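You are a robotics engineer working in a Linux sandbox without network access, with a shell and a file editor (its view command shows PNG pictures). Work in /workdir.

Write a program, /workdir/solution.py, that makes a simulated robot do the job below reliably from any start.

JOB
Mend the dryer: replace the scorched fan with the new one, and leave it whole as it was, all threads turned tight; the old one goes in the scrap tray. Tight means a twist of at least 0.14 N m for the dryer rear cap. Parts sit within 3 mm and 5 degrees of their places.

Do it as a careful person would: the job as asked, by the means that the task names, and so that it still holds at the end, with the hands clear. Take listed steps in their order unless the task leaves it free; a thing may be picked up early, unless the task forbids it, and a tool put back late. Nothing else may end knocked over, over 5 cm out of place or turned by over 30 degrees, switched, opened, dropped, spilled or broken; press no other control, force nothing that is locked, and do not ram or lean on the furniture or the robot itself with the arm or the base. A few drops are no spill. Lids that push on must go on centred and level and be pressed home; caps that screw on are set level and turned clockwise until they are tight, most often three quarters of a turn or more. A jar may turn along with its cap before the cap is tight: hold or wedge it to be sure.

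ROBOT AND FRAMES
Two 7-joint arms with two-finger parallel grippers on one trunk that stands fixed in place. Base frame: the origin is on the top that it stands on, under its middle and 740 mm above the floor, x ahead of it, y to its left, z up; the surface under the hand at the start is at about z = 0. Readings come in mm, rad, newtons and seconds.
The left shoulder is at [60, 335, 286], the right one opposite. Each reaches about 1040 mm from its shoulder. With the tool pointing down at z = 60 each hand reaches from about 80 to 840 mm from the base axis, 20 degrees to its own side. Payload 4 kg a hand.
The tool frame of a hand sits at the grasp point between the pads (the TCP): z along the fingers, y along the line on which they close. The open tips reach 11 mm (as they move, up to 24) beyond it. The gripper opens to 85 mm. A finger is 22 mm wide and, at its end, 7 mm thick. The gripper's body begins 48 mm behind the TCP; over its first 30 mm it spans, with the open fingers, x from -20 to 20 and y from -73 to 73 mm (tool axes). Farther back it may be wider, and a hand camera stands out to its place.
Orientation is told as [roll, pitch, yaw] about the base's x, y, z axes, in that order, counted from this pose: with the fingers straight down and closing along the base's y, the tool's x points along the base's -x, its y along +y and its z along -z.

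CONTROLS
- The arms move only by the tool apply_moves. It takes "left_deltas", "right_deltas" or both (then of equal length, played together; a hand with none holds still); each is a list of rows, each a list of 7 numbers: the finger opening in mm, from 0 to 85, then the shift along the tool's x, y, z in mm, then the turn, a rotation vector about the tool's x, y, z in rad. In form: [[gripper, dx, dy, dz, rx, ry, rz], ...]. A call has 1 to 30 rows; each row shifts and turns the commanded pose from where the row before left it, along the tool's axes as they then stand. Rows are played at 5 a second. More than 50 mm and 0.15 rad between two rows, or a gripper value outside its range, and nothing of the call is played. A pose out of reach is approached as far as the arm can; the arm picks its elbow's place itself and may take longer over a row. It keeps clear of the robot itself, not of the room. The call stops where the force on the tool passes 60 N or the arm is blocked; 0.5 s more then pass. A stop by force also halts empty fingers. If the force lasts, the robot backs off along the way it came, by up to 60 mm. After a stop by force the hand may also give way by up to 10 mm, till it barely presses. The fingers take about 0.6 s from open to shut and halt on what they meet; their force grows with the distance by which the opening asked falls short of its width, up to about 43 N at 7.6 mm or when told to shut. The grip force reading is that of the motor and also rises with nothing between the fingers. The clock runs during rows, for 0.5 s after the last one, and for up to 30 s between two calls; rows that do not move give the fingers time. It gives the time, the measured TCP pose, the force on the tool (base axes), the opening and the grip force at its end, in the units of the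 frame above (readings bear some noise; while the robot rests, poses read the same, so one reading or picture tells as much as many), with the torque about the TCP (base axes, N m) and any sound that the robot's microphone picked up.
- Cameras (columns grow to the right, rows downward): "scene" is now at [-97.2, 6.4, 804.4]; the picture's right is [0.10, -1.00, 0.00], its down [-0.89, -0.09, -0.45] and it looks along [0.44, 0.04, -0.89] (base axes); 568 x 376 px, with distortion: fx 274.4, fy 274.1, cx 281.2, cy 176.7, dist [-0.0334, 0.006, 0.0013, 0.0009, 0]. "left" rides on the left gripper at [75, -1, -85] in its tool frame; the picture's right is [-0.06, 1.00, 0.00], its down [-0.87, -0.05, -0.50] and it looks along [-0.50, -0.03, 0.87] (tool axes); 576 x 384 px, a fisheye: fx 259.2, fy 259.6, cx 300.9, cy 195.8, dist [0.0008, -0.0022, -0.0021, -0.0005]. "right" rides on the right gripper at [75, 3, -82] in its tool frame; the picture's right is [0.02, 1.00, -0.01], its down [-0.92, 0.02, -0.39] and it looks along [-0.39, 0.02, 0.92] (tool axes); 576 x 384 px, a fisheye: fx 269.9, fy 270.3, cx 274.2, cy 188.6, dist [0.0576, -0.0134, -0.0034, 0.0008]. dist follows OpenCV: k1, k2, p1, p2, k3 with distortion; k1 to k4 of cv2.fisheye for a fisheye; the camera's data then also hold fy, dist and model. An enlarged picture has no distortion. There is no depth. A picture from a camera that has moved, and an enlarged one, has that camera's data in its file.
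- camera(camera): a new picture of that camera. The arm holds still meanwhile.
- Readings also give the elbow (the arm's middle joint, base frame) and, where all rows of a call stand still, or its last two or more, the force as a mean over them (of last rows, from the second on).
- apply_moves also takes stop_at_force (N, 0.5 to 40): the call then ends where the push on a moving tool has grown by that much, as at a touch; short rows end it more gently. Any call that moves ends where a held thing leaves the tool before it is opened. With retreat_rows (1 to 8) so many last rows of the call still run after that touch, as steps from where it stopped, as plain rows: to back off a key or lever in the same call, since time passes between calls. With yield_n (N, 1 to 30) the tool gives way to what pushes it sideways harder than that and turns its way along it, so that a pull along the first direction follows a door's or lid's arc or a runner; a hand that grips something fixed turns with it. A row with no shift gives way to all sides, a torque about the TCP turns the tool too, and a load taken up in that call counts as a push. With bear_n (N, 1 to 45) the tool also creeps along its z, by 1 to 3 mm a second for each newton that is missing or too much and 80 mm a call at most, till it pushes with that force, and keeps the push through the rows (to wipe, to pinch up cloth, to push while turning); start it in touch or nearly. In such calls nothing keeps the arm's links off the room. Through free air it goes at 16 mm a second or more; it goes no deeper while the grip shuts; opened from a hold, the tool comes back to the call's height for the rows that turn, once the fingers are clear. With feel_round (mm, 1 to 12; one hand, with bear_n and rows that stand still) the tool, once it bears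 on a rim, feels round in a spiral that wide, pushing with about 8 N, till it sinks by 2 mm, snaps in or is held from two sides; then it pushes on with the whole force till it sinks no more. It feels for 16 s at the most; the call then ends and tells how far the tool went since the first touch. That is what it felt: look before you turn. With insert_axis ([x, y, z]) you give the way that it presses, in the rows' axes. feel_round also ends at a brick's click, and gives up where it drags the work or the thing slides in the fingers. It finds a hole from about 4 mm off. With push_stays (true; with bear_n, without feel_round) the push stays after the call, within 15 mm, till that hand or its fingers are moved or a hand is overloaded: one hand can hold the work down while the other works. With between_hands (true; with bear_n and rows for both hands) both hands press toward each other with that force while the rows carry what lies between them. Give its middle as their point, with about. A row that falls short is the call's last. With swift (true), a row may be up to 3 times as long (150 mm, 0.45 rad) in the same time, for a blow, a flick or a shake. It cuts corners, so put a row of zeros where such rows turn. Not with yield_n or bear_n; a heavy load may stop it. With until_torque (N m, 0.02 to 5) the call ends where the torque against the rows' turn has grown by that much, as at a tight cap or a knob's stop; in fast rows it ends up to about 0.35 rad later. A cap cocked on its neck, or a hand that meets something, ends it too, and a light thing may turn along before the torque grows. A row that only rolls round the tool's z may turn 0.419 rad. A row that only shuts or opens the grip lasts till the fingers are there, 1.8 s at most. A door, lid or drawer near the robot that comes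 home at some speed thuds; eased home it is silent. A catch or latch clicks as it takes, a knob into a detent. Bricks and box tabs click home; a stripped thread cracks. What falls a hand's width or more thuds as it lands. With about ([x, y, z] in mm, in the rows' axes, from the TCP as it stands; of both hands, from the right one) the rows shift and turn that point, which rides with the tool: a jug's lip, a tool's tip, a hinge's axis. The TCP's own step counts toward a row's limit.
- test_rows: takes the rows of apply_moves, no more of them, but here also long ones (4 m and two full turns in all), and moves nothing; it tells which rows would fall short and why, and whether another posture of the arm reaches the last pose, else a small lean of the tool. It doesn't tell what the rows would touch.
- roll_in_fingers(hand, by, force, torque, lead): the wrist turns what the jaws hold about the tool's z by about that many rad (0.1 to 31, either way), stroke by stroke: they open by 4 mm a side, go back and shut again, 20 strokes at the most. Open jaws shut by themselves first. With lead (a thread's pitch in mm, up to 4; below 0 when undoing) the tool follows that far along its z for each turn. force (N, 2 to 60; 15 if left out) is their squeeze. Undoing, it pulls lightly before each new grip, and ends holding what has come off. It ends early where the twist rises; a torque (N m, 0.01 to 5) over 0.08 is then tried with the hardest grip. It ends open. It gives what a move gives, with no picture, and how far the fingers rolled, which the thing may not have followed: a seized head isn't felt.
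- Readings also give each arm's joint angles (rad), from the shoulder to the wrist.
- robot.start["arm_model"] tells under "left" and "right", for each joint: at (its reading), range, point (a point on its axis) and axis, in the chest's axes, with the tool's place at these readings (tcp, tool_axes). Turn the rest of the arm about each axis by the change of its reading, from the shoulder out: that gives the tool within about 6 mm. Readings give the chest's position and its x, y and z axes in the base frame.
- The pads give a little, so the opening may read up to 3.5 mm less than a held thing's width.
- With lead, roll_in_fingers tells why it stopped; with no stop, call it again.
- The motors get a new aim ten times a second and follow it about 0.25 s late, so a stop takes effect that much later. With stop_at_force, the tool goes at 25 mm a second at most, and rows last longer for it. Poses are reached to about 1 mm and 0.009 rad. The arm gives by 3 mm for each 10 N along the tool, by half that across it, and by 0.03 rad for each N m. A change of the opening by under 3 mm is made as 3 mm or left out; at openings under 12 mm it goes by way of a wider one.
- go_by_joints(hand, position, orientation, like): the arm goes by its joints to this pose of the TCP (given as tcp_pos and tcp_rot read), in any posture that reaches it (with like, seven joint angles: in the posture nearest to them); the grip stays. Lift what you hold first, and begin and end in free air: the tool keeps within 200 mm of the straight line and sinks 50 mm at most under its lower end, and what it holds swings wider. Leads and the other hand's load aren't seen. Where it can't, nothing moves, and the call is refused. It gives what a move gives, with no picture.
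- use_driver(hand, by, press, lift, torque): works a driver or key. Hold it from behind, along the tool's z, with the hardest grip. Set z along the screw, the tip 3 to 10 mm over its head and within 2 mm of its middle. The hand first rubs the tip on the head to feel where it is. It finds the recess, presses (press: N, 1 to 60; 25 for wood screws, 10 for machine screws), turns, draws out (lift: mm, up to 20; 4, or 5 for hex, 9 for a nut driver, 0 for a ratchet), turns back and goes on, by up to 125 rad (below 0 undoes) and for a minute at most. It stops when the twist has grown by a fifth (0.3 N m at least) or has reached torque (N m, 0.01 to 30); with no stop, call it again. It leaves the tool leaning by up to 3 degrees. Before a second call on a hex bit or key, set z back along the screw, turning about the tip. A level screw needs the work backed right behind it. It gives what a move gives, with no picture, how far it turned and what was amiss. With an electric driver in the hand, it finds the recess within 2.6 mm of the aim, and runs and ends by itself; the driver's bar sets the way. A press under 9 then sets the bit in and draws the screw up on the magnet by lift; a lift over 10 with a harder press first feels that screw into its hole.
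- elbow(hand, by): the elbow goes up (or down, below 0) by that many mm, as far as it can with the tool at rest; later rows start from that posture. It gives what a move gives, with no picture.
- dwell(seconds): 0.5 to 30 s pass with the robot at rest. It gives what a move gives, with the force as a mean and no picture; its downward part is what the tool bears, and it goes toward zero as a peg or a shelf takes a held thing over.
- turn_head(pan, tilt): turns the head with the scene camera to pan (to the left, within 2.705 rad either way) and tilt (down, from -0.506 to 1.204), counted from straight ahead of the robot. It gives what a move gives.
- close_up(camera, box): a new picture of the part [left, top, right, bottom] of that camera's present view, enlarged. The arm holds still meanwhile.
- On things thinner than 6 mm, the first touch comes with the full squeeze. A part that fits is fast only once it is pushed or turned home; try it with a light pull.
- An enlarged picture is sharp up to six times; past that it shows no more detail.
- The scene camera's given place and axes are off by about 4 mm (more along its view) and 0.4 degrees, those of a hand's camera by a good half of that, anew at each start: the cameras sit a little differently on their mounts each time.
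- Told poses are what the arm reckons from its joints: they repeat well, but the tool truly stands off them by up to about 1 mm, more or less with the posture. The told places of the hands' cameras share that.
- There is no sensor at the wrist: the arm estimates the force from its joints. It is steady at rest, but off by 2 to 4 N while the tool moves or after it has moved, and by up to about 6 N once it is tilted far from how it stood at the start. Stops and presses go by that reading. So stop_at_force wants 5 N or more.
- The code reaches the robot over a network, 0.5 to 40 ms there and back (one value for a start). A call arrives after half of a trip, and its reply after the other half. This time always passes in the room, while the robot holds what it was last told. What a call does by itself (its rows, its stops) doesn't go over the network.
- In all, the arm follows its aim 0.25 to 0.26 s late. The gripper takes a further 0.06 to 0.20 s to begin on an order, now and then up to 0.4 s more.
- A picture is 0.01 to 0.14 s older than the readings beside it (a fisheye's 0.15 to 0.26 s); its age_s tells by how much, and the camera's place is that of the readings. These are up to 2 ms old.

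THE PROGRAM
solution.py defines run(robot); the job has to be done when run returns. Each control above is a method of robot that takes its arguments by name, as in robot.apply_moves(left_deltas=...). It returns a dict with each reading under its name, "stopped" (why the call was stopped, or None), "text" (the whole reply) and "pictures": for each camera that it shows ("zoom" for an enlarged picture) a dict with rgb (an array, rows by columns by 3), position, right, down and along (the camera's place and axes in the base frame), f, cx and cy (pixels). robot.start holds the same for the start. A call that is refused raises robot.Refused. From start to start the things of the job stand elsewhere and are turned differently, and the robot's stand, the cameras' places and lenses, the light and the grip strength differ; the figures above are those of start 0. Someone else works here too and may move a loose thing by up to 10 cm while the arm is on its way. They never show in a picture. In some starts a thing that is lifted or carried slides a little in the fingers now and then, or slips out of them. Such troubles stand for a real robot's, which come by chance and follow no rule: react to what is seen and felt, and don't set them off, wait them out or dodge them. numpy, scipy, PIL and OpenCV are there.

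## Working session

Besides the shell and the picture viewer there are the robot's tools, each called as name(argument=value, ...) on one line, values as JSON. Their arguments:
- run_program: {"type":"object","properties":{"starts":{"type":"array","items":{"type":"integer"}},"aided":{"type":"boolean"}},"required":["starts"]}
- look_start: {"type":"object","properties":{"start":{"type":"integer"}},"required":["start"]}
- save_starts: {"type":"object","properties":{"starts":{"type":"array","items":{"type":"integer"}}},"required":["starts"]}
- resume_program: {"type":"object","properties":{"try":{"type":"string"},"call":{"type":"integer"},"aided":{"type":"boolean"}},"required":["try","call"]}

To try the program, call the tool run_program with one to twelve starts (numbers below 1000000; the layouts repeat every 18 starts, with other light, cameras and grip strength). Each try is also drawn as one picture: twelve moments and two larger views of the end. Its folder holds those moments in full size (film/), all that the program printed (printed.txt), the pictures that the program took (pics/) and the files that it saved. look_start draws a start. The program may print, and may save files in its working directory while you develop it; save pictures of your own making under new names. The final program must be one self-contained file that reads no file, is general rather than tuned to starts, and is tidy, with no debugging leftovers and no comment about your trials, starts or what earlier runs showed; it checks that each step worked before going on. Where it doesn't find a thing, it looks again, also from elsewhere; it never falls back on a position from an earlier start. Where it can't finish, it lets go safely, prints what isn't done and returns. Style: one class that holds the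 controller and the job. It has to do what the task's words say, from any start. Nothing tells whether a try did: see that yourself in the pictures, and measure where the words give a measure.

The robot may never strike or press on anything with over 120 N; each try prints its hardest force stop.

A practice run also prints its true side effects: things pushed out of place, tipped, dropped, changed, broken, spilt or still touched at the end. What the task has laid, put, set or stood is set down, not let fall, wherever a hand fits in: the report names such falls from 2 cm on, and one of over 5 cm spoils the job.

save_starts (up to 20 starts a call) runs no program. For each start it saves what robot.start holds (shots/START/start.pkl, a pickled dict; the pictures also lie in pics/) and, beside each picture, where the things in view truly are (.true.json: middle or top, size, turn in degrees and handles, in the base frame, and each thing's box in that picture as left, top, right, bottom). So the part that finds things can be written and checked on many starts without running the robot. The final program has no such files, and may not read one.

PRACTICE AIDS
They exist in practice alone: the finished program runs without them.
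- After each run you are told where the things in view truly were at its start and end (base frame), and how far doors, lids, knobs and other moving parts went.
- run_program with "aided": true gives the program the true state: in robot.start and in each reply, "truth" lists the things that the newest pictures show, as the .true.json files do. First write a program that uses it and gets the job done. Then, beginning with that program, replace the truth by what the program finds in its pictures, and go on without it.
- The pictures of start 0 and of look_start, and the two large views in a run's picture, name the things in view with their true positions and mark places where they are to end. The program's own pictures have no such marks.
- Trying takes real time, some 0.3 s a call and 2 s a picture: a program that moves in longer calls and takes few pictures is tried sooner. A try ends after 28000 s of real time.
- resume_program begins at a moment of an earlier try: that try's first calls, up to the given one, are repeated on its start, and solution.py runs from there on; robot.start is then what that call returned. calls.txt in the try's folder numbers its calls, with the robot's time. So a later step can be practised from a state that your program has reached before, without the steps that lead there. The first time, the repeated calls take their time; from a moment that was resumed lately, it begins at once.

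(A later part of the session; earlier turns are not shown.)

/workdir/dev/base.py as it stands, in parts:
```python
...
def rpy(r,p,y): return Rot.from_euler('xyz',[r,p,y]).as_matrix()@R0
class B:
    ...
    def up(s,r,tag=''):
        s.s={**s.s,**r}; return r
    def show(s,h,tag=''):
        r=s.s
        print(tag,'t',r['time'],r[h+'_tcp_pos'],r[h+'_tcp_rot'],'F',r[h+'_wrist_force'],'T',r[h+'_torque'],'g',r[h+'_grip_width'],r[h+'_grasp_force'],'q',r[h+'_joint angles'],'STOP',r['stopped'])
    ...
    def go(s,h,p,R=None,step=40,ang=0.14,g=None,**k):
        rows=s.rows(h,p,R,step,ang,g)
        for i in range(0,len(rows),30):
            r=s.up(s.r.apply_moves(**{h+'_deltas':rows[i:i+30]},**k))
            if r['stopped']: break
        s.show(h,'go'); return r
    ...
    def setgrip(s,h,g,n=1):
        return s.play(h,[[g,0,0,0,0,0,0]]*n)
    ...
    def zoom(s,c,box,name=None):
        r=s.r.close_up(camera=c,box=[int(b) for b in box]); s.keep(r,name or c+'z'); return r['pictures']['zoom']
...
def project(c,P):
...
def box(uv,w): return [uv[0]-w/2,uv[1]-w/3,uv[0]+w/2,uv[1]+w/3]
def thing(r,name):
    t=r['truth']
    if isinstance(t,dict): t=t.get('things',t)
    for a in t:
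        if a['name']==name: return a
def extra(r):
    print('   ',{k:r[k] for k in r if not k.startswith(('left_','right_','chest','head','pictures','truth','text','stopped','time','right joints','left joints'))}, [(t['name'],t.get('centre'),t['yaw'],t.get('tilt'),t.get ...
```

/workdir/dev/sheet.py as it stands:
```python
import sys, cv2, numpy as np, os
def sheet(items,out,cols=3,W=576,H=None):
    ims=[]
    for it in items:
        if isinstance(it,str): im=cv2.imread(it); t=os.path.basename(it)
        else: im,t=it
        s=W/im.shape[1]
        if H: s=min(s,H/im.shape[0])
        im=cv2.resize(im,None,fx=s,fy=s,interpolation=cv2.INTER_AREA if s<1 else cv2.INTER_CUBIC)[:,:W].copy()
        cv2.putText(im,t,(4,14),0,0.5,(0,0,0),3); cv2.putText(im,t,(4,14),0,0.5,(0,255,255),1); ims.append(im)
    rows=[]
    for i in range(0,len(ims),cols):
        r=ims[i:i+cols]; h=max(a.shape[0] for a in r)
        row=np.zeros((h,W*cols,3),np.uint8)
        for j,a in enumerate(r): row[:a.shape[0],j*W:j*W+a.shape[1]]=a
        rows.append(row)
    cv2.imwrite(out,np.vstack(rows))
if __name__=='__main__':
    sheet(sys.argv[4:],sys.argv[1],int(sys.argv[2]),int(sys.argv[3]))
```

```bash
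cd /workdir && cat > dev/p10.py <<'EOF'
def run(robot):
    b=B(robot); h='right'
    sc=robot.start['pictures']['scene']
    cap=np.array(thing(robot.start,'dryer rear cap')['centre'])
    d=np.array([350,-100,0])-sc['position']; az=np.arctan2(d[1],d[0])
    b.zoom('scene',box(project(sc,[0,0,100])[0],150))
    b.zoom('scene',box(project(sc,cap*[1,1,0]+[0,-50,90])[0],110))
    b.zoom('scene',box(project(sc,thing(robot.start,'dryer repair leaflet')['centre'])[0],200))
    for yaw,g in ((az-np.pi/2,85),(az,85),(az,30),(az,0)):
        b.go(h,[350,-60,330],rpy(0,0,yaw),g=g); b.setgrip(h,g)
        b.zoom('scene',box(project(sc,[350,-60,420])[0],130))
    r=b.up(robot.elbow(hand=h,by=-60)); b.show(h,'elbow'); print(r['right_elbow']); extra(r)
    r=b.up(robot.elbow(hand=h,by=200)); b.show(h,'elbow'); print(r['right_elbow']); extra(r)
    for p in ([150,0,40],[120,0,40],[90,0,40],[137,-53,36],[150,0,250],[100,0,250],[60,0,250],[60,220,36],[60,250,36],[170,335,36]):
        for yaw in (0,-1.57,-3.1):
            rows=b.rows(h,[250,p[1],p[2]],rpy(0,0,yaw),step=1000,ang=1)
            rows.append([0]+(rpy(0,0,yaw).T@[p[0]-250,0,0]).tolist()+[0,0,0])
            r=robot.test_rows(right_deltas=rows); print(p,yaw,r['text'])
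    print({k:v for k,v in r.items() if k!='truth'})
EOF
cat dev/base.py dev/p10.py > solution.py
```

```text
(no output)
```

run_program(starts=[6], aided=true)

```text
start 6: the program ran to its end; ended at 17 s after 47 calls; force stops 0; side effects: none; picture: runs/012_start6/film.png
truly, at the start (base frame, mm): new fan middle [413.0, 197.0, 3.0], turned 104.0 degrees; dryer rear cap middle [308.0, 96.0, 167.0], turned -126.0 degrees; scrap tray top [82.0, -127.0, -3.0], turned -127.0 degrees; dryer repair leaflet middle [628.0, 158.0, 131.0], turned -124.0 degrees
truly, at the end (base frame, mm): new fan middle [413.0, 197.0, 3.0], turned 104.0 degrees; dryer rear cap middle [308.0, 96.0, 167.0], turned -126.0 degrees; scrap tray top [82.0, -127.0, -3.0], turned -127.0 degrees; dryer repair leaflet middle [628.0, 158.0, 131.0], turned -124.0 degrees; comb nozzle box middle [321.0, -379.0, 45.0], turned -107.0 degrees; scrap tray middle [82.0, -127.0, 7.0], turned -127.0 degrees
uld meet the robot's body; short by 80.0 mm and 0.0 rad; no clear posture reaches the last pose from here; it does with the tool turned by [0.367, 0.367, 0.0] rad about the base axes)
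[60, 220, 36] -3.1 right hand would fall short: row 2, 3, 4 (row 2: joint 6, 7 at its end (1 is at the shoulder); short by 32.0 mm and 0.227 rad; no clear posture reaches the last pose from here; it does with the tool turned by [0.262, 0.017, 0.0] rad about the base axes)
[60, 250, 36] 0 right hand would fall short: row 2 (row 2: the arm would meet the robot's body; short by 111.0 mm and 0.0 rad; no clear posture reaches the last pose from here; it does with the tool turned by [0.524, 0.0, 0.0] rad about the base axes)
[60, 250, 36] -1.57 right hand would fall short: row 3 (row 3: the arm would meet the other arm; short by 105.0 mm and 0.0 rad; no clear posture reaches the last pose from here)
[60, 250, 36] -3.1 right hand would fall short: row 2, 3, 4 (row 2: joint 6, 7 at its end (1 is at the shoulder); short by 38.0 mm and 0.244 rad; no clear posture reaches the last pose from here; it does with the tool turned by [0.524, 0.017, 0.0] rad about the base axes)
[170, 335, 36] 0 right hand would fall short: row 1, 2 (row 1: the arm would meet the other arm; short by 181.0 mm and 0.14 rad; no clear posture reaches the last pose from here; it does with the tool turned by [0.367, 0.367, 0.0] rad about the base axes)
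[170, 335, 36] -1.57 right hand would fall short: row 2, 3 (row 2: the arm would meet the other arm; short by 180.0 mm and 0.681 rad; no clear posture reaches the last pose from here; it does with the tool turned by [0.192, 0.192, 0.0] rad about the base axes)
[170, 335, 36] -3.1 right hand would fall short: row 2, 3, 4 (row 2: joint 7 at its end (1 is at the shoulder); short by 60.0 mm and 0.332 rad; no clear posture reaches the last pose from here; it does with the tool turned by [0.175, 0.192, 0.0] rad about the base axes)
{'stopped': None, 'text': 'right hand would fall short: row 2, 3, 4 (row 2: joint 7 at its end (1 is at the shoulder); short by 60.0 mm and 0.332 rad; no clear posture reaches the last pose from here; it does with the tool turned by [0.175, 0.192, 0.0] rad about the base axes)', 'right hand would fall short': 'row 2, 3, 4 (row 2: joint 7 at its end (1 is at the shoulder); short by 60.0 mm and 0.332 rad; no clear posture reaches the last pose from here; it does with the tool turned by [0.175, 0.192, 0.0] rad about the base axes)', 'pictures': {}}
```

```bash
cd /workdir && d=$(ls -d runs/* | tail -1); cat $d/printed.txt | cut -c1-330;  python3 dev/sheet.py v/a.png 3 620 $(ls $d/pics/*zoom.png )
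```

```text
go t 2.3 [349.8, -60.7, 329.8] [-0.006, 0.0, -1.22] F [0.3, 1.7, 0.1] T [-0.4, 0.18, 0.01] g 85.2 0.1 q [0.808, 0.209, 0.079, 1.548, -0.017, 1.391, 1.196] STOP None
play t 3.0 [349.8, -60.4, 329.6] [-0.003, 0.0, -1.217] F [0.0, 1.4, -0.2] T [-0.41, 0.14, 0.02] g 85.2 0.0 q [0.806, 0.209, 0.079, 1.548, -0.017, 1.389, 1.197] STOP None
go t 6.0 [350.2, -60.2, 329.7] [0.004, -0.002, 0.354] F [1.2, 1.7, -1.6] T [-0.42, 0.28, 0.03] g 85.2 0.2 q [0.653, 0.211, -0.113, 1.548, 0.021, 1.381, 2.726] STOP None
play t 6.7 [350.1, -59.9, 329.8] [0.003, -0.002, 0.351] F [1.1, 1.7, -1.8] T [-0.43, 0.24, 0.08] g 85.2 0.2 q [0.654, 0.211, -0.113, 1.548, 0.021, 1.381, 2.724] STOP None
go t 7.9 [349.8, -59.6, 329.8] [-0.005, -0.003, 0.353] F [0.5, 1.3, -1.3] T [-0.43, 0.09, 0.0] g 30.0 0.0 q [0.661, 0.213, -0.115, 1.546, 0.031, 1.384, 2.714] STOP None
play t 8.6 [349.9, -59.6, 329.9] [-0.005, -0.003, 0.353] F [0.4, 1.2, -1.3] T [-0.42, 0.11, 0.0] g 30.0 0.0 q [0.661, 0.213, -0.115, 1.546, 0.031, 1.384, 2.714] STOP None
go t 9.8 [350.3, -60.5, 329.8] [0.002, 0.005, 0.353] F [1.7, 0.7, -1.2] T [-0.27, 0.31, 0.05] g 0.0 38.0 q [0.651, 0.216, -0.113, 1.541, 0.021, 1.391, 2.728] STOP None
play t 10.5 [350.3, -60.5, 329.9] [0.002, 0.005, 0.353] F [1.6, 0.6, -1.4] T [-0.27, 0.29, 0.05] g 0.0 37.9 q [0.651, 0.216, -0.113, 1.541, 0.021, 1.391, 2.728] STOP None
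elbow t 13.8 [350.0, -60.3, 330.3] [0.002, 0.007, 0.353] F [0.6, 0.3, 0.0] T [-0.2, 0.06, 0.05] g 0.0 37.5 q [-0.115, 0.579, -1.456, 1.515, 0.569, 1.557, 2.166] STOP None
[282.0, -367.2, 641.1]
    {} [('new fan', [413.0, 197.0, 3.0], 104.0, 0, [-7.0, 14.0]), ('dryer rear cap', [308.0, 96.0, 167.0], -126.0, 0, [145.0, 189.0])]
elbow t 16.5 [349.8, -60.3, 330.3] [0.004, 0.005, 0.353] F [2.2, -1.2, -0.7] T [0.05, 0.43, 0.02] g 0.0 38.1 q [0.431, 0.236, -0.4, 1.534, 0.089, 1.395, 2.656] STOP None
[150.1, -295.0, 696.0]
    {'right hand out of reach, approached as far as the arm can': 'row 1'} [('new fan', [413.0, 197.0, 3.0], 104.0, 0, [-7.0, 14.0]), ('dryer rear cap', [308.0, 96.0, 167.0], -126.0, 0, [145.0, 189.0])]
[150, 0, 40] 0 every row is in reach
[150, 0, 40] -1.57 every row is in reach
[150, 0, 40] -3.1 right hand would fall short: row 3, 4 (row 3: joint 6, 7 at its end (1 is at the shoulder); short by 106.0 mm and 0.96 rad; another posture of the arm reaches the last pose)
[120, 0, 40] 0 every row is in reach
[120, 0, 40] -1.57 every row is in reach
[120, 0, 40] -3.1 right hand would fall short: row 3, 4 (row 3: joint 6, 7 at its end (1 is at the shoulder); short by 106.0 mm and 0.96 rad; another posture of the arm reaches the last pose)
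[90, 0, 40] 0 right hand would fall short: row 2 (row 2: the arm would meet the robot's body; short by 15.0 mm and 0.0 rad; no clear posture reaches the last pose from here; it does with the tool turned by [-0.192, 0.192, 0.0] rad about the base axes)
[90, 0, 40] -1.57 every row is in reach
[90, 0, 40] -3.1 right hand would fall short: row 3, 4 (row 3: joint 6, 7 at its end (1 is at the shoulder); short by 106.0 mm and 0.96 rad; another posture of the arm reaches the last pose)
[137, -53, 36] 0 every row is in reach
[137, -53, 36] -1.57 every row is in reach
[137, -53, 36] -3.1 right hand would fall short: row 3, 4 (row 3: joint 6, 7 at its end (1 is at the shoulder); short by 102.0 mm and 0.925 rad; another posture of the arm reaches the last pose)
[150, 0, 250] 0 every row is in reach
[150, 0, 250] -1.57 every row is in reach
[150, 0, 250] -3.1 right hand would fall short: row 2, 3, 4 (row 2: joint 6, 7 at its end (1 is at the shoulder); short by 7.0 mm and 0.157 rad; another posture of the arm reaches the last pose)
[100, 0, 250] 0 every row is in reach
[100, 0, 250] -1.57 every row is in reach
[100, 0, 250] -3.1 right hand would fall short: row 2, 3, 4 (row 2: joint 6, 7 at its end (1 is at the shoulder); short by 7.0 mm and 0.157 rad; another posture of the arm reaches the last pose)
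[60, 0, 250] 0 every row is in reach
[60, 0, 250] -1.57 every row is in reach
[60, 0, 250] -3.1 right hand would fall short: row 2, 3, 4 (row 2: joint 6, 7 at its end (1 is at the shoulder); short by 7.0 mm and 0.157 rad; another posture of the arm reaches the last pose)
[60, 220, 36] 0 right hand would fall short: row 2 (row 2: the arm would meet the robot's body; short by 31.0 mm and 0.0 rad; no clear posture reaches the last pose from here; it does with the tool turned by [0.192, 0.192, 0.0] rad about the base axes)
[60, 220, 36] -1.57 right hand would fall short: row 3 (row 3: the arm would meet the robot's body; short by 80.0 mm and 0.0 rad; no clear posture reaches the last pose from here; it does with the tool turned by [0.367, 0.367, 0.0] rad about the base axes)
[60, 220, 36] -3.1 right hand would fall short: row 2, 3, 4 (row 2: joint 6, 7 at its end (1 is at the shoulder); short by 32.0 mm and 0.227 rad; no clear posture reaches the last pose from here; it does with the tool turned by [0.262, 0.017, 0.0] rad about the base axes)
[60, 250, 36] 0 right hand would fall short: row 2 (row 2: the arm would meet the robot's body; short by 111.0 mm and 0.0 rad; no clear posture reaches the last pose from here; it does with the tool turned by [0.524, 0.0, 0.0] rad about the base axes)
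[60, 250, 36] -1.57 right hand would fall short: row 3 (row 3: the arm would meet the other arm; short by 105.0 mm and 0.0 rad; no clear posture reaches the last pose from here)
[60, 250, 36] -3.1 right hand would fall short: row 2, 3, 4 (row 2: joint 6, 7 at its end (1 is at the shoulder); short by 38.0 mm and 0.244 rad; no clear posture reaches the last pose from here; it does with the tool turned by [0.524, 0.017, 0.0] rad about the base axes)
[170, 335, 36] 0 right hand would fall short: row 1, 2 (row 1: the arm would meet the other arm; short by 181.0 mm and 0.14 rad; no clear posture reaches the last pose from here; it does with the tool turned by [0.367, 0.367, 0.0] rad about the base axes)
[170, 335, 36] -1.57 right hand would fall short: row 2, 3 (row 2: the arm would meet the other arm; short by 180.0 mm and 0.681 rad; no clear posture reaches the last pose from here; it does with the tool turned by [0.192, 0.192, 0.0] rad about the base axes)
[170, 335, 36] -3.1 right hand would fall short: row 2, 3, 4 (row 2: joint 7 at its end (1 is at the shoulder); short by 60.0 mm and 0.332 rad; no clear posture reaches the last pose from here; it does with the tool turned by [0.175, 0.192, 0.0] rad about the base axes)
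{'stopped': None, 'text': 'right hand would fall short: row 2, 3, 4 (row 2: joint 7 at its end (1 is at the shoulder); short by 60.0 mm and 0.332 rad; no clear posture reaches the last pose from here; it does with the tool turned by [0.175, 0.192, 0.0] rad about the base axes)', 'right hand would fall short': 'row 2, 3, 4 (row 2
```

View /workdir/v/a.png

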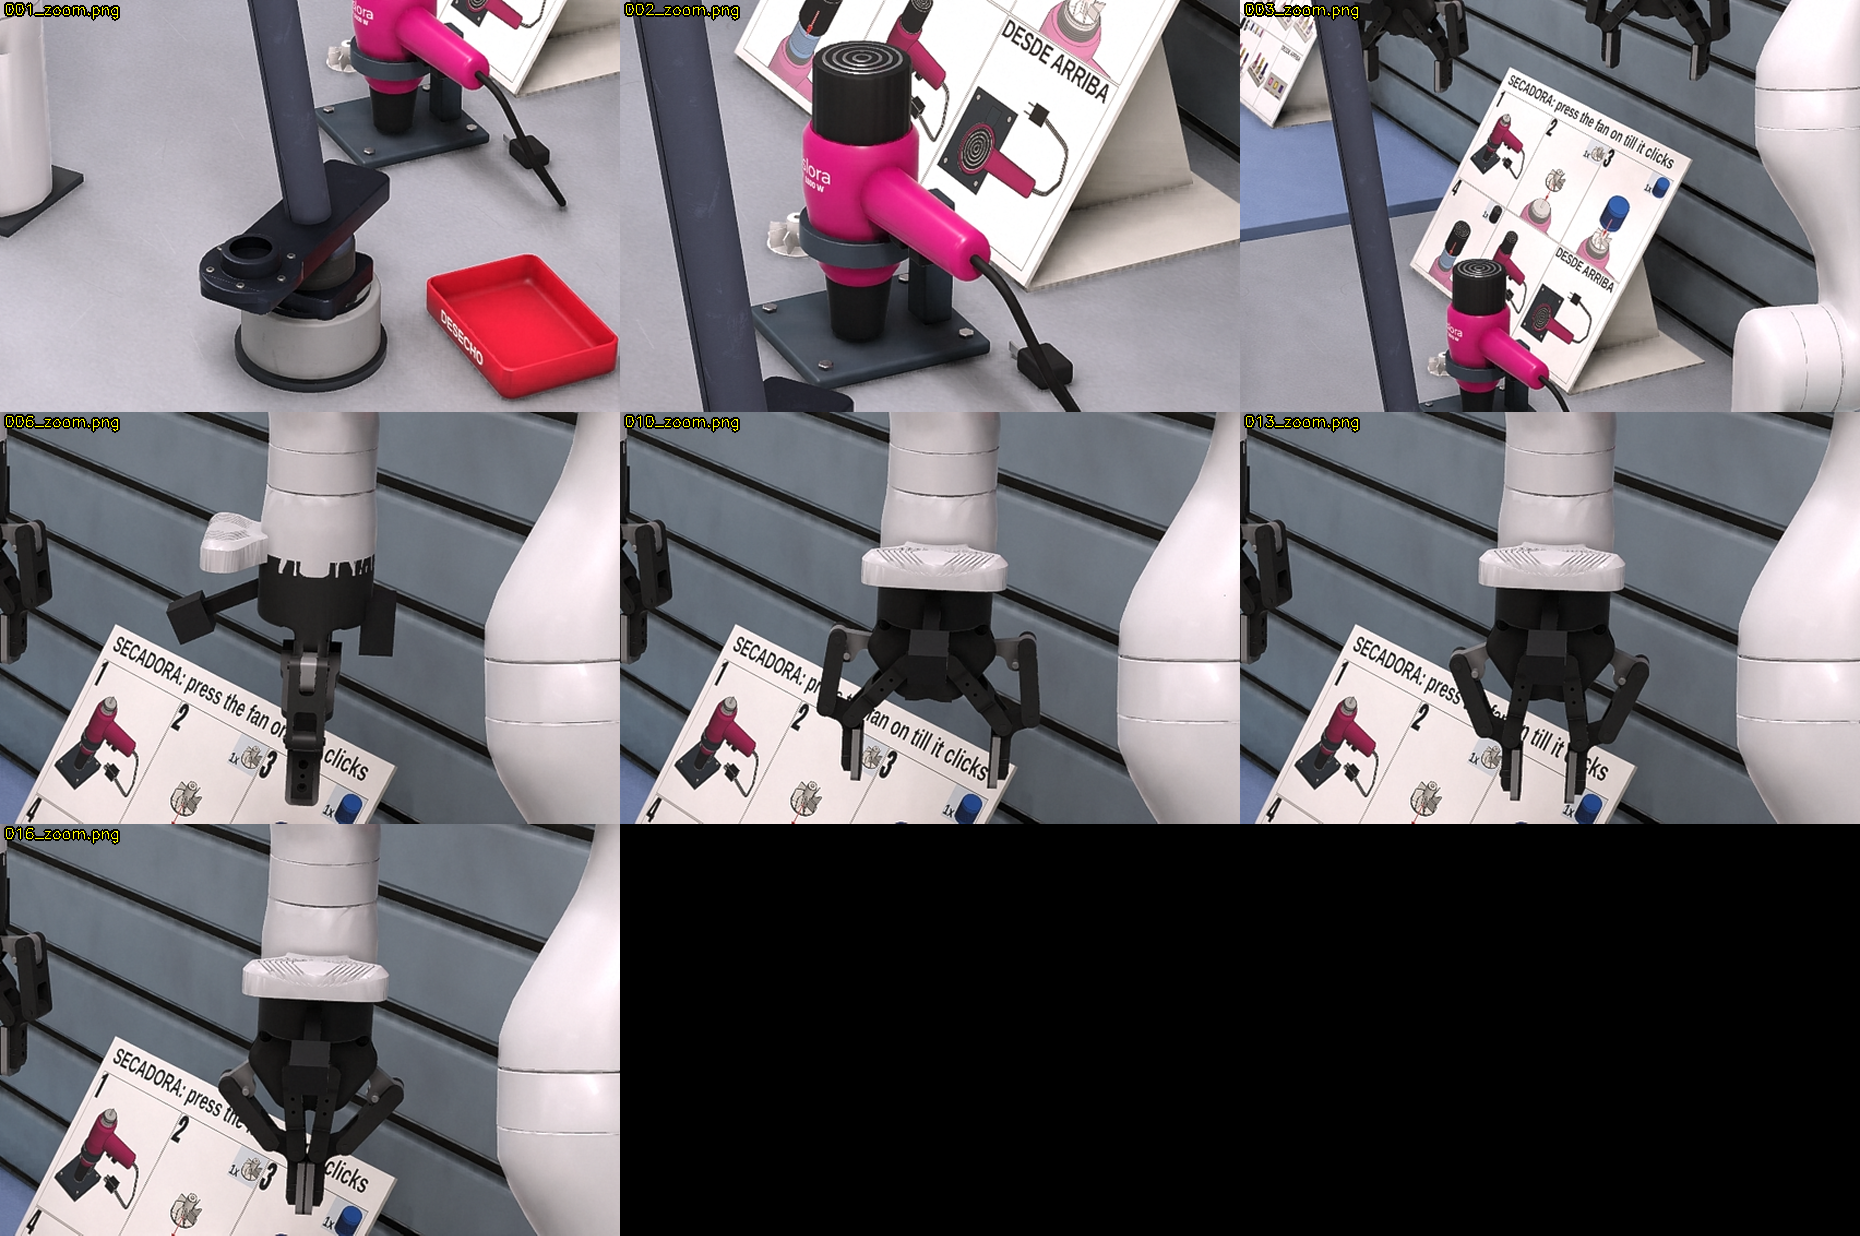

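```bash
cd /workdir && cat > dev/lay.py <<'EOF'
import json, glob, numpy as np
def layouts():
    L={}
    for f in glob.glob('/workdir/shots/*/pics/*.true.json'):
        s=int(f.split('/')[3])%18
        for t in json.load(open(f))['things']:
            L.setdefault(s,{})[t['name']+('_top' if 'top' in t else '')]=t
    return L
if __name__=='__main__':
    L=layouts()
    import cv2
    ims=[]
    for s in range(18):
        l=L[s]; f=np.array(l['new fan']['centre'][:2]); c=np.array(l['dryer rear cap']['centre'][:2]); t=np.array(l['scrap tray_top']['top'][:2]); lf=l['dryer repair leaflet']
        a=np.radians(lf['yaw']); u=np.array([np.cos(a),np.sin(a)]); v=np.array([-u[1],u[0]]); o=np.array(lf['centre'][:2])-v*lf['size'][1]/2+u*lf['size'][0]/2
        cp=l['dryer rear cap']; z0=l['new fan']['foot_top_z'][0]
        print(s,'fan-dryer %.0f az %.0f'%(np.linalg.norm(f-c),np.degrees(np.arctan2(*(f-c)[::-1]))),'fan@leaf',np.round([(f-o)@u,(f-o)@v]),'dryer@leaf',np.round([(c-o)@u,(c-o)@v]),'fan-L %.0f fan-R %.0f dry-L %.0f dry-R %.0f tray-R %.0f tray-0 %.0f'%tuple(np.linalg.norm(x) for x in (f-[60,330],f-[60,-330],c-[60,330],c-[60,-330],t-[60,-330],t)), 'D',cp['size'][0],'top',cp['foot_top_z'][1]-z0)
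        im=np.full((360,400,3),255,np.uint8)
        P=lambda p:(int(200-(p[1]-80)/3.2),int(300-p[0]/3.2))
        for n,th in l.items():
            ce=np.array(th.get('centre',th.get('top'))[:2]); a=np.radians(th['yaw']); u=np.array([np.cos(a),np.sin(a)]); v=np.array([-u[1],u[0]])
            if 'fan' in n or 'cap' in n: cv2.circle(im,P(ce),int(th['size'][0]/6.4),(0,150,0) if 'fan' in n else (200,0,200),-1)
            else: cv2.polylines(im,[np.array([P(ce+u*th['size'][0]*i/2+v*th['size'][1]*j/2) for i,j in((1,1),(1,-1),(-1,-1),(-1,1))])],True,(0,0,255) if 'tray' in n else (90,90,90),1)
        for b in ([60,330],[60,-330],[0,0]): cv2.circle(im,P(b),17,(0,0,0),1)
        cv2.putText(im,str(s),(5,20),0,0.7,(0,0,0),2); im[0]=0; im[:,0]=0; ims.append(im[30:350])
        cv2.putText(ims[-1],str(s),(5,20),0,0.7,(0,0,0),2)
    ims+=[ims[0]*0]*2
    cv2.imwrite('v/a.png',np.vstack([np.hstack(ims[i:i+5]) for i in range(0,20,5)]))
EOF
python3 dev/lay.py
```

```text
0 fan-dryer 107 az 161 fan@leaf [ -30. -225.] dryer@leaf [   7. -125.] fan-L 138 fan-R 526 dry-L 214 dry-R 507 tray-R 190 tray-0 172 D 57.0 top 190.0
1 fan-dryer 142 az 110 fan@leaf [-142. -176.] dryer@leaf [  -9. -127.] fan-L 121 fan-R 583 dry-L 256 dry-R 463 tray-R 151 tray-0 227 D 59.0 top 194.0
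2 fan-dryer 186 az 93 fan@leaf [-180. -175.] dryer@leaf [-11. -97.] fan-L 150 fan-R 637 dry-L 273 dry-R 461 tray-R 145 tray-0 208 D 61.0 top 201.0
3 fan-dryer 165 az 122 fan@leaf [ -86. -219.] dryer@leaf [  52. -130.] fan-L 201 fan-R 673 dry-L 327 dry-R 579 tray-R 303 tray-0 282 D 57.0 top 186.0
4 fan-dryer 178 az 74 fan@leaf [-49. -65.] dryer@leaf [128. -71.] fan-L 150 fan-R 615 dry-L 247 dry-R 438 tray-R 150 tray-0 192 D 61.0 top 201.0
5 fan-dryer 138 az 124 fan@leaf [  69. -116.] dryer@leaf [156.  -9.] fan-L 167 fan-R 603 dry-L 296 dry-R 521 tray-R 236 tray-0 238 D 55.0 top 184.0
6 fan-dryer 146 az 44 fan@leaf [-130. -100.] dryer@leaf [  13. -131.] fan-L 377 fan-R 634 dry-L 341 dry-R 493 tray-R 204 tray-0 151 D 60.0 top 196.0
7 fan-dryer 116 az 114 fan@leaf [ -99. -119.] dryer@leaf [  8. -74.] fan-L 155 fan-R 533 dry-L 270 dry-R 439 tray-R 148 tray-0 274 D 58.0 top 191.0
8 fan-dryer 165 az 100 fan@leaf [-163. -170.] dryer@leaf [ -12. -104.] fan-L 119 fan-R 643 dry-L 240 dry-R 492 tray-R 183 tray-0 200 D 63.0 top 207.0
9 fan-dryer 116 az 40 fan@leaf [-124.  -81.] dryer@leaf [ -12. -111.] fan-L 376 fan-R 524 dry-L 368 dry-R 414 tray-R 149 tray-0 186 D 60.0 top 195.0
10 fan-dryer 108 az -118 fan@leaf [233. -16.] dryer@leaf [136.  31.] fan-L 240 fan-R 449 dry-L 191 dry-R 554 tray-R 277 tray-0 206 D 57.0 top 186.0
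11 fan-dryer 121 az 120 fan@leaf [-142. -194.] dryer@leaf [ -28. -152.] fan-L 162 fan-R 689 dry-L 242 dry-R 607 tray-R 328 tray-0 286 D 63.0 top 206.0
12 fan-dryer 191 az -99 fan@leaf [285. -40.] dryer@leaf [ 94. -40.] fan-L 391 fan-R 288 dry-L 222 dry-R 478 tray-R 181 tray-0 227 D 60.0 top 196.0
13 fan-dryer 101 az -158 fan@leaf [  69. -184.] dryer@leaf [ 45. -86.] fan-L 272 fan-R 466 dry-L 312 dry-R 539 tray-R 235 tray-0 274 D 59.0 top 193.0
14 fan-dryer 147 az 48 fan@leaf [ -83. -130.] dryer@leaf [  63. -148.] fan-L 355 fan-R 552 dry-L 363 dry-R 408 tray-R 153 tray-0 182 D 63.0 top 208.0
15 fan-dryer 133 az 69 fan@leaf [-107. -152.] dryer@leaf [  24. -133.] fan-L 275 fan-R 501 dry-L 352 dry-R 369 tray-R 148 tray-0 192 D 57.0 top 190.0
16 fan-dryer 115 az 27 fan@leaf [-110. -107.] dryer@leaf [  -1. -145.] fan-L 409 fan-R 576 dry-L 359 dry-R 475 tray-R 229 tray-0 137 D 58.0 top 189.0
17 fan-dryer 133 az 53 fan@leaf [ 51. -32.] dryer@leaf [ 119. -146.] fan-L 248 fan-R 570 dry-L 271 dry-R 443 tray-R 162 tray-0 303 D 55.0 top 181.0
```

View /workdir/v/a.png

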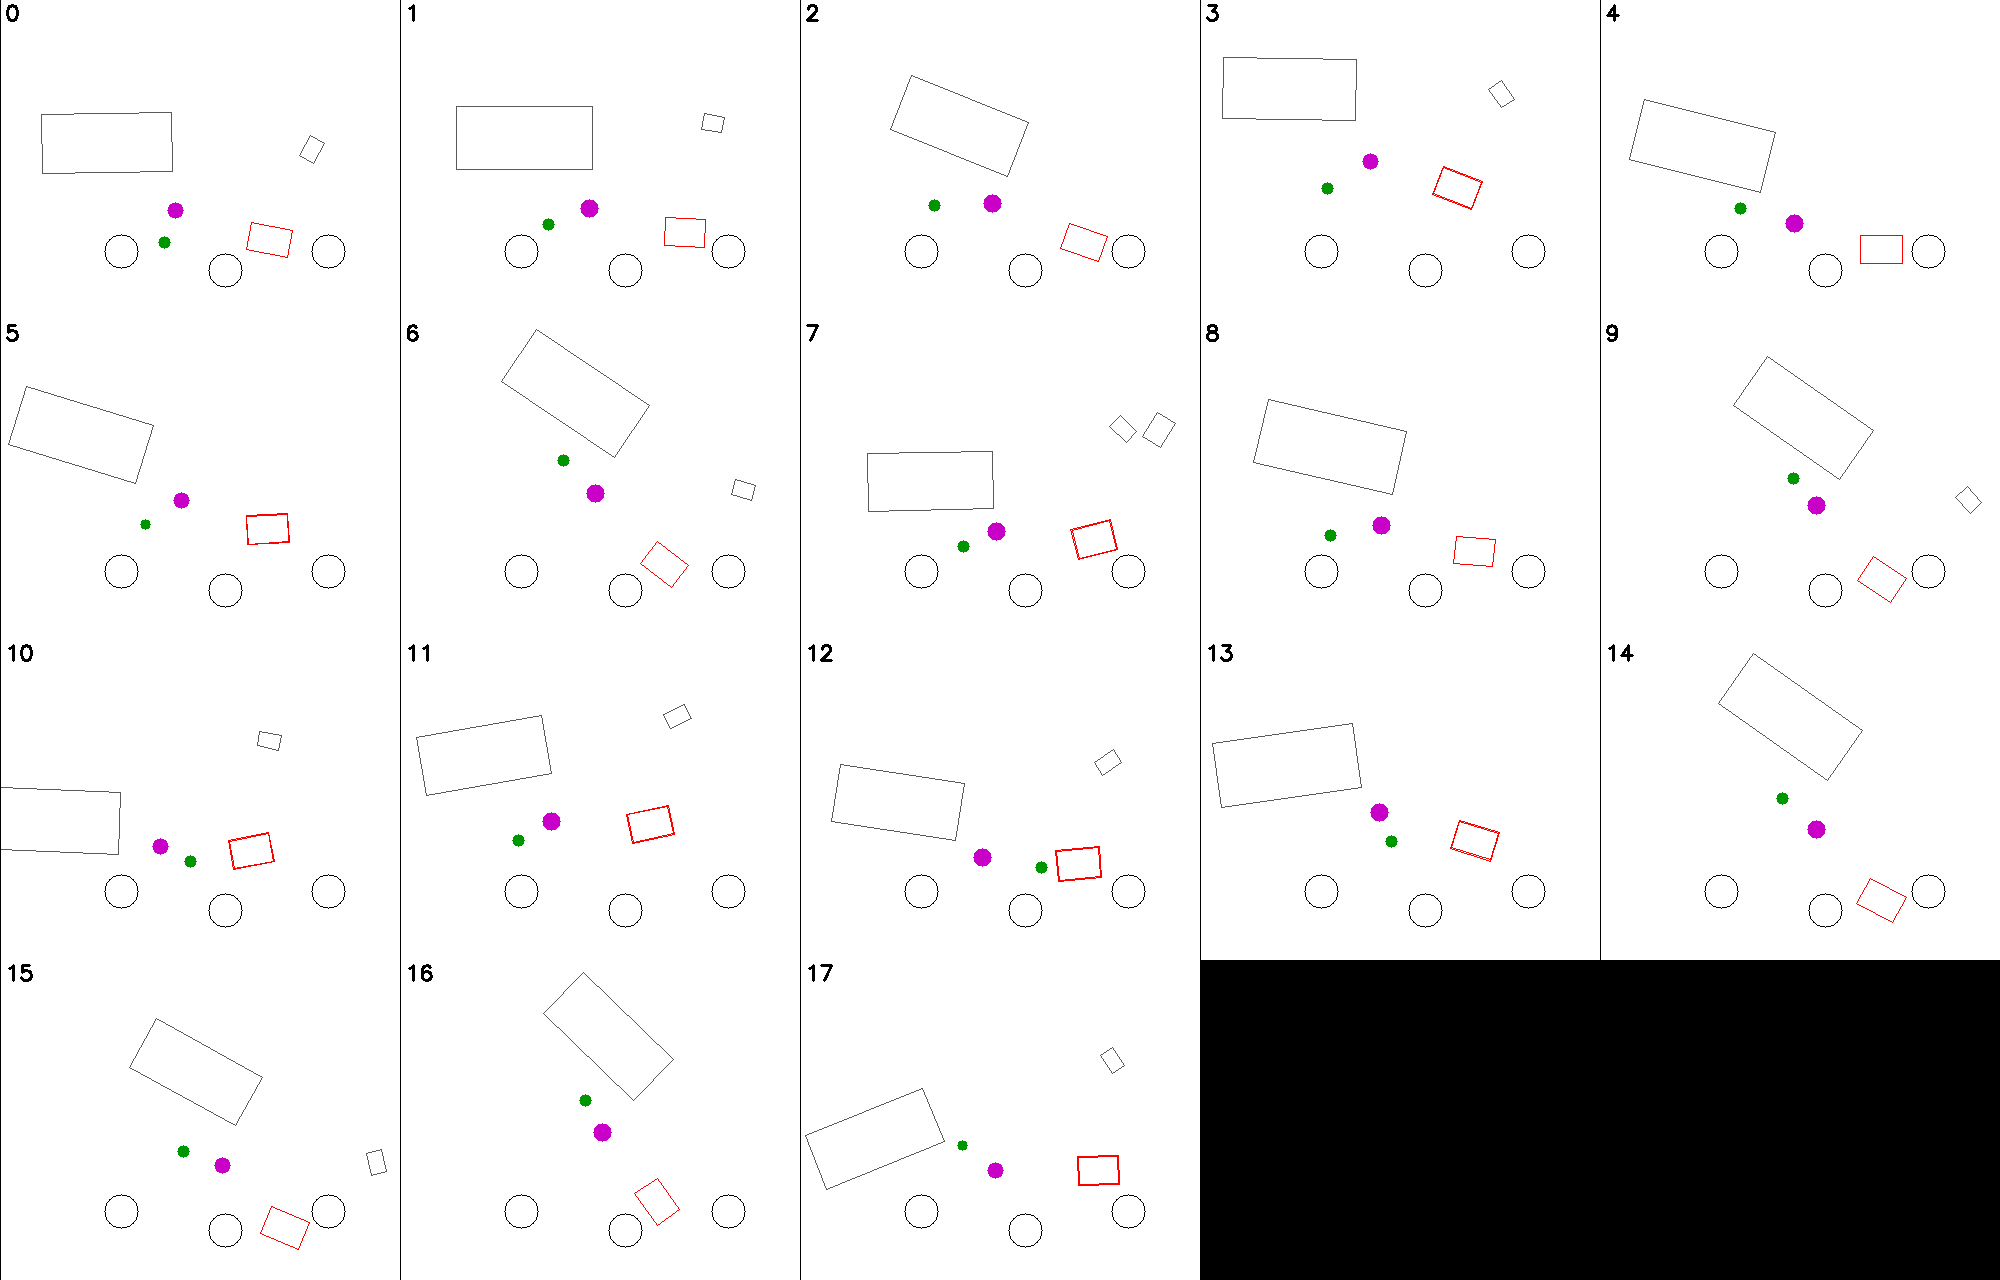

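```bash
cd /workdir && python3 -c "
import pickle,glob,numpy as np
from scipy.spatial.transform import Rotation as Rot
R0=np.diag([-1.,1,-1])
for s in list(range(0,36,1)):
    d=pickle.load(open(f'shots/{s}/start.pkl','rb')); c=d['pictures']['right']; R=Rot.from_euler('xyz',d['right_tcp_rot']).as_matrix()@R0
    print(s,np.round(d['left_joint angles'],1),np.round(d['right_joint angles'],1),np.round(d['left_tcp_rot'][2],1),np.round(d['right_tcp_rot'][2],1),np.round(R.T@(c['position']-d['right_tcp_pos'])),np.round(R.T@c['along'],2))
" | sed 's/  */ /g'
cat > dev/motion.py <<'EOF'
import numpy as np, cv2, pickle
from scipy.spatial.transform import Rotation
DOWN=np.diag([-1.,1,-1])
SHOULDER={'left':np.array([60.,330]),'right':np.array([60.,-330])}
def attitude(yaw,lean=(0,0)):
    return Rotation.from_rotvec([lean[0],lean[1],0]).as_matrix()@Rotation.from_rotvec([0,0,yaw]).as_matrix()@DOWN
class M:
    def __init__(s,robot):
        s.robot=robot; s.now=robot.start; s.aim={}; s.opening={}; s.n=0
        for h in SHOULDER:
            s.aim[h]=s.measured(h); s.opening[h]=min(85.,s.now[h+'_grip_width'])
    def frame(s,h='right'):
        return np.array(s.now[h+'_tcp_pos'],float),Rotation.from_euler('xyz',s.now[h+'_tcp_rot']).as_matrix()@DOWN
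    def measured(s,h):
        p,R=s.frame(h); ax=np.cross([0,0,-1.],R[:,2]); n=np.linalg.norm(ax)
        lean=ax/max(n,1e-9)*np.arctan2(n,-R[2,2])
        Z=Rotation.from_rotvec(-lean).as_matrix()@R@DOWN; yaw=np.arctan2(Z[1,0],Z[0,0])
        d=p[:2]-SHOULDER[h]; q7=s.now[h+'_joint angles'][6]*(1 if h=='right' else -1)
        near=q7-np.pi+np.arctan2(d[1],d[0]); yaw+=2*np.pi*np.round((near-yaw)/2/np.pi)
        return np.r_[p,yaw,lean[:2]]
    def rows(s,a,b,g,step=40,turn=0.14):
        n=int(max(1,np.ceil(np.linalg.norm(b[:3]-a[:3])/step),np.ceil((abs(b[3]-a[3])+np.linalg.norm(b[4:]-a[4:]))/turn)))
        out=[]
        for i in range(n):
            u,v=a+(b-a)*i/n,a+(b-a)*(i+1)/n; Ru,Rv=attitude(u[3],u[4:]),attitude(v[3],v[4:])
            out.append([float(g),*(Ru.T@(v[:3]-u[:3])).tolist(),*Rotation.from_matrix(Ru.T@Rv).as_rotvec().tolist()])
        return out
    def move(s,*poses,h='right',step=40,**k):
        rows=[];a=s.aim[h]
        for b in poses:
            b=np.r_[b,np.zeros(6-len(b))]; rows+=s.rows(a,b,s.opening[h],step); a=b
        for i in range(0,len(rows),30):
            s.now=s.robot.apply_moves(**{h+'_deltas':rows[i:i+30]},**k)
            if s.now['stopped']: break
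        m=s.measured(h); e=m-a
        s.aim[h]=a if np.abs(e[:3]).max()<3 and np.abs(e[3:]).max()<0.03 else m
        print(h,np.round(a,2),'err',np.round(e[:3],1),np.round(e[3:],3),s.now[h+'_joint angles'],s.now['stopped'],[k for k in s.now if 'reach' in k])
    def pic(s,name,box=None):
        r=s.robot.camera(camera='right') if box is None else s.robot.close_up(camera='right',box=[int(round(b)) for b in box])
        c=r['pictures']['right' if box is None else 'zoom']
        pickle.dump(dict(cam=c,frame=s.frame(),truth=r.get('truth'),width=s.now['right_grip_width']),open(f'{s.n:02d}_{name}.pkl','wb')); s.n+=1
        return c
EOF
sed -n '/^def project/,/^def extra/p' dev/base.py | head -n -1 >> dev/motion.py
cat > dev/p11.py <<'EOF'
def run(robot):
    m=M(robot)
    a=m.aim['left']; d=a[:2]-SHOULDER['left']; az=np.arctan2(d[1],d[0]); r=np.hypot(*d)
    way=[]
    for t in np.linspace(0,1,7):
        b=az+(2.1-az)*t; rr=r+(480-r)*t*t
        way.append([*(SHOULDER['left']+rr*np.array([np.cos(b),np.sin(b)])),430,(a[3]-az)*(1-t*.5)+t*.5*(-np.pi)+b])
    m.move(*way,h='left')
    for i,p in enumerate([(270,-60),(210,-60),(210,0),(260,160),(260,220),(320,220)]):
        m.move([*p,400,0]); c=m.pic('survey')
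    truth=m.now['truth']
    cap=np.array(thing(m.now,'dryer rear cap')['centre']); cap[2]=thing(m.now,'dryer rear cap')['foot_top_z'][1]
    fan=np.array(thing(m.now,'new fan')['centre'])
    def sq(uv,w): return [uv[0]-w/2,uv[1]-w/2,uv[0]+w/2,uv[1]+w/2]
    m.pic('farfan',sq(project(c,fan)[0],70)); m.pic('farcap',sq(project(c,cap)[0],110))
    m.move([fan[0]+60,fan[1],320,0]); c=m.pic('overfan'); m.pic('overfanz',sq(project(c,fan)[0],70))
    for dz,yaw in((110,0),(22,0),(22,-1.57),(22,-3.14),(110,-3.14)):
        m.move([cap[0],cap[1],cap[2]+dz,yaw],step=30)
        c=m.pic('cap'); m.pic('capz',sq(project(c,cap)[0],c['f']*90/np.linalg.norm(cap-c['position'])))
    m.move([cap[0],cap[1],cap[2]+45,-1.57]); m.opening['right']=14
    m.move([cap[0],cap[1],cap[2]+35,-1.57],step=3)
    m.move([cap[0],cap[1],cap[2]+15,-1.57],step=1,stop_at_force=6); print(m.now['right_wrist_force'],m.now['right_tcp_pos'],cap)
    c=m.pic('touch')
    m.move([cap[0],cap[1],cap[2]+135,-1.57])
EOF
cat dev/motion.py dev/p11.py > solution.py
```

```text
0 [-0.1 0.1 0.5 1.4 -0. 1.6 -2.6] [ 0.9 0.4 0. 1.2 -0. 1.6 2.3] 0.0 0.0 [ 75. 3. -83.] [-0.39 0.02 0.92]
1 [ 1.3 -0.2 1. 1.6 0.2 1.6 2.8] [ 0.6 0.5 -0.2 1.1 0.1 1.6 2.4] 0.0 -0.0 [ 77. 5. -80.] [-0.44 -0.03 0.9 ]
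2 [-0. 0. 0.2 1.4 -0. 1.7 -2.9] [ 0.7 0.2 -0. 1.2 0. 1.7 2.4] 0.0 0.0 [ 84. 5. -88.] [-0.44 0.05 0.89]
3 [ 1.7 -0.4 1. 1.7 0.4 1.7 2.5] [ 0.8 0.3 0. 1.2 -0. 1.6 2.4] 0.0 0.0 [ 76. -2. -81.] [-0.47 -0.07 0.88]
4 [ 1. -0.2 0.5 1.6 0.1 1.7 2.6] [ 0.8 0.3 -0. 1.2 0. 1.7 2.4] 0.0 0.0 [ 76. -6. -83.] [-0.36 -0.05 0.93]
5 [-0.2 0. -0. 1.4 -0. 1.7 -3. ] [ 0.8 0.3 0. 1. -0. 1.8 2.4] 0.0 0.0 [ 75. -1. -83.] [-0.42 0.01 0.91]
6 [ 2.2 -0.5 1.4 1.6 0.5 1.6 2.3] [ 0.7 0.2 -0. 1.2 0. 1.7 2.4] 0.0 0.0 [ 77. 3. -84.] [-0.46 -0.07 0.89]
7 [ 0.5 -0. 0. 1.6 0. 1.5 2.6] [ 0.3 0.4 -0.4 1.3 0.1 1.5 2.5] 0.0 -0.0 [ 76. 4. -85.] [-0.42 -0.01 0.91]
8 [ 0.3 0.2 0.9 1.4 -0.2 1.6 -2.6] [ 0.8 0.4 0. 1.1 -0. 1.7 2.3] 0.0 0.0 [ 74. -4. -84.] [-0.4 0.04 0.92]
9 [ 0.7 0.2 -0. 1.3 0. 1.6 2.4] [-0.5 0.2 -1. 1.5 0.2 1.5 2.6] 0.0 0.0 [ 76. -0. -88.] [-0.44 0.03 0.9 ]
10 [ 0.1 0.1 0.7 1.4 -0.1 1.6 -2.6] [ 0.9 0.4 -0. 1.2 0. 1.5 2.3] 0.0 0.0 [ 82. -3. -83.] [-0.47 -0.01 0.88]
11 [ 0. 0.1 0.5 1.5 -0.1 1.5 -2.6] [ 0.8 0.4 0. 1.3 -0. 1.5 2.3] 0.0 -0.0 [ 80. 6. -87.] [-0.5 -0.05 0.87]
12 [ 0.6 -0.1 0.2 1.5 0. 1.7 2.7] [ 0.5 0.4 -0.2 1. 0.1 1.7 2.5] -0.0 0.0 [ 78. -4. -86.] [-0.41 0.01 0.91]
13 [ 2.3 -0.6 1.5 1.4 0.6 1.7 2.4] [ 0.6 0.2 -0. 1.4 0. 1.6 2.5] 0.0 0.0 [ 77. 2. -81.] [-0.42 -0.02 0.91]
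14 [ 0.6 0.1 -0. 1.3 0. 1.7 2.6] [0.5 0. 0. 1.3 0. 1.8 2.6] -0.0 -0.0 [ 79. 1. -82.] [-0.48 -0.02 0.88]
15 [ 0.4 0.1 -0.2 1.4 0. 1.6 2.5] [ 2.1 -0.6 1.2 1.6 0.5 1.8 2.3] 0.0 0.0 [ 80. 0. -85.] [-0.45 -0.01 0.89]
16 [ 0.6 -0. 0.1 1.6 0. 1.5 2.7] [ 0.6 0.1 -0. 1.3 0. 1.7 2.5] 0.0 0.0 [ 81. 2. -86.] [-0.42 0.06 0.9 ]
17 [-0.8 0.3 -1.4 1.5 0.3 1.6 2.5] [ 0.4 0.2 -0.3 1.6 0.1 1.4 2.4] -0.0 0.0 [ 77. -0. -86.] [-0.45 -0.03 0.89]
18 [-0.6 -0.1 -0.2 1.4 -0. 1.8 -2.7] [ 0.8 0.4 0. 1.2 -0. 1.6 2.3] -0.0 0.0 [ 78. 3. -81.] [-0.51 0.04 0.86]
19 [-0.1 0.2 0.3 1.4 -0.1 1.5 -2.8] [ 0.7 0.3 -0. 1.1 0. 1.8 2.4] 0.0 0.0 [ 80. -2. -87.] [-0.47 0.01 0.88]
20 [ 1.9 -0.6 0.9 1.6 0.5 1.9 2.3] [ 0.8 0.3 0. 1.2 -0. 1.7 2.4] 0.0 -0.0 [ 82. -5. -86.] [-0.43 0.04 0.9 ]
21 [ 0. 0.3 0.5 1.3 -0.1 1.6 -2.7] [ 0.8 0.3 0. 1.4 -0. 1.4 2.4] 0.0 0.0 [ 79. -6. -85.] [-0.45 -0.01 0.89]
22 [ 0.9 -0.2 0.4 1.6 0.1 1.7 2.7] [ 0.8 0.3 -0. 1.3 0. 1.6 2.4] -0.0 0.0 [ 77. 2. -87.] [-0.47 0.02 0.88]
23 [ 1.2 0.2 1.7 1.5 -0.2 1.7 -2.7] [ 0.8 0.3 0. 1.3 -0. 1.5 2.4] 0.0 0.0 [ 78. -6. -88.] [-0.49 -0.05 0.87]
24 [ 0.4 -0. -0.1 1.4 -0. 1.7 2.7] [ 0.5 0.2 -0.2 1.4 0. 1.5 2.4] 0.0 0.0 [ 77. -1. -83.] [-0.37 -0.03 0.93]
25 [-0.8 0.5 -1.7 1.5 0.5 1.7 2.3] [-0.1 0.3 -0.8 1.5 0.2 1.4 2.5] 0.0 0.0 [ 74. 6. -81.] [-0.46 0.06 0.88]
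26 [-0.3 0. 0.2 1.4 -0. 1.7 -2.7] [ 0.9 0.4 0. 1. -0. 1.7 2.3] 0.0 0.0 [ 84. 5. -86.] [-0.46 -0.05 0.89]
27 [ 0.5 0.2 -0.1 1.3 0. 1.7 2.5] [ 0.5 -0. 0. 1.4 0. 1.7 2.7] -0.0 -0.0 [ 82. -5. -86.] [-0.48 0. 0.88]
28 [-0.1 0.1 0.5 1.5 -0.1 1.5 -2.6] [ 0.8 0.3 0. 1.3 -0. 1.5 2.3] 0.0 0.0 [ 76. 5. -83.] [-0.36 0. 0.93]
29 [ 1.2 -0.4 0.5 1.5 0.2 1.9 2.5] [ 0.9 0.4 0. 0.8 -0. 1.8 2.3] 0.0 0.0 [ 79. 3. -82.] [-0.42 0.07 0.91]
30 [ 2. -0.4 1.3 1.6 0.4 1.6 2.5] [ 0.8 0.3 -0. 1.4 0. 1.5 2.4] 0.0 0.0 [ 81. 1. -83.] [-0.39 -0.01 0.92]
31 [ 0.7 -0. 0.2 1.4 0. 1.8 2.7] [ 0.5 0.1 -0.1 1.2 0. 1.8 2.5] 0.0 0.0 [ 80. -2. -84.] [-0.44 0.02 0.9 ]
32 [ 0.6 0.2 -0.1 1.2 0. 1.8 2.5] [0.5 0. 0. 1.3 0. 1.8 2.6] -0.0 0.0 [ 77. 0. -86.] [-0.36 0.01 0.93]
33 [ 0. 0.3 -0.6 1.4 0.2 1.5 2.5] [ 2.1 -0.4 1.4 1.6 0.4 1.6 2.4] 0.0 0.0 [ 78. -6. -83.] [-0.38 -0.06 0.93]
34 [-0.1 0.2 -0.6 1.5 0.1 1.5 2.7] [ 0. 0.3 -0.6 1.4 0.2 1.5 2.5] 0.0 0.0 [ 77. -4. -88.] [-0.46 0.07 0.88]
35 [-0.6 0.4 -1.1 1.4 0.4 1.5 2.6] [ 0.3 0.2 -0.4 1.4 0.1 1.6 2.4] 0.0 0.0 [ 77. 5. -84.] [-0.43 0.02 0.9 ]
```

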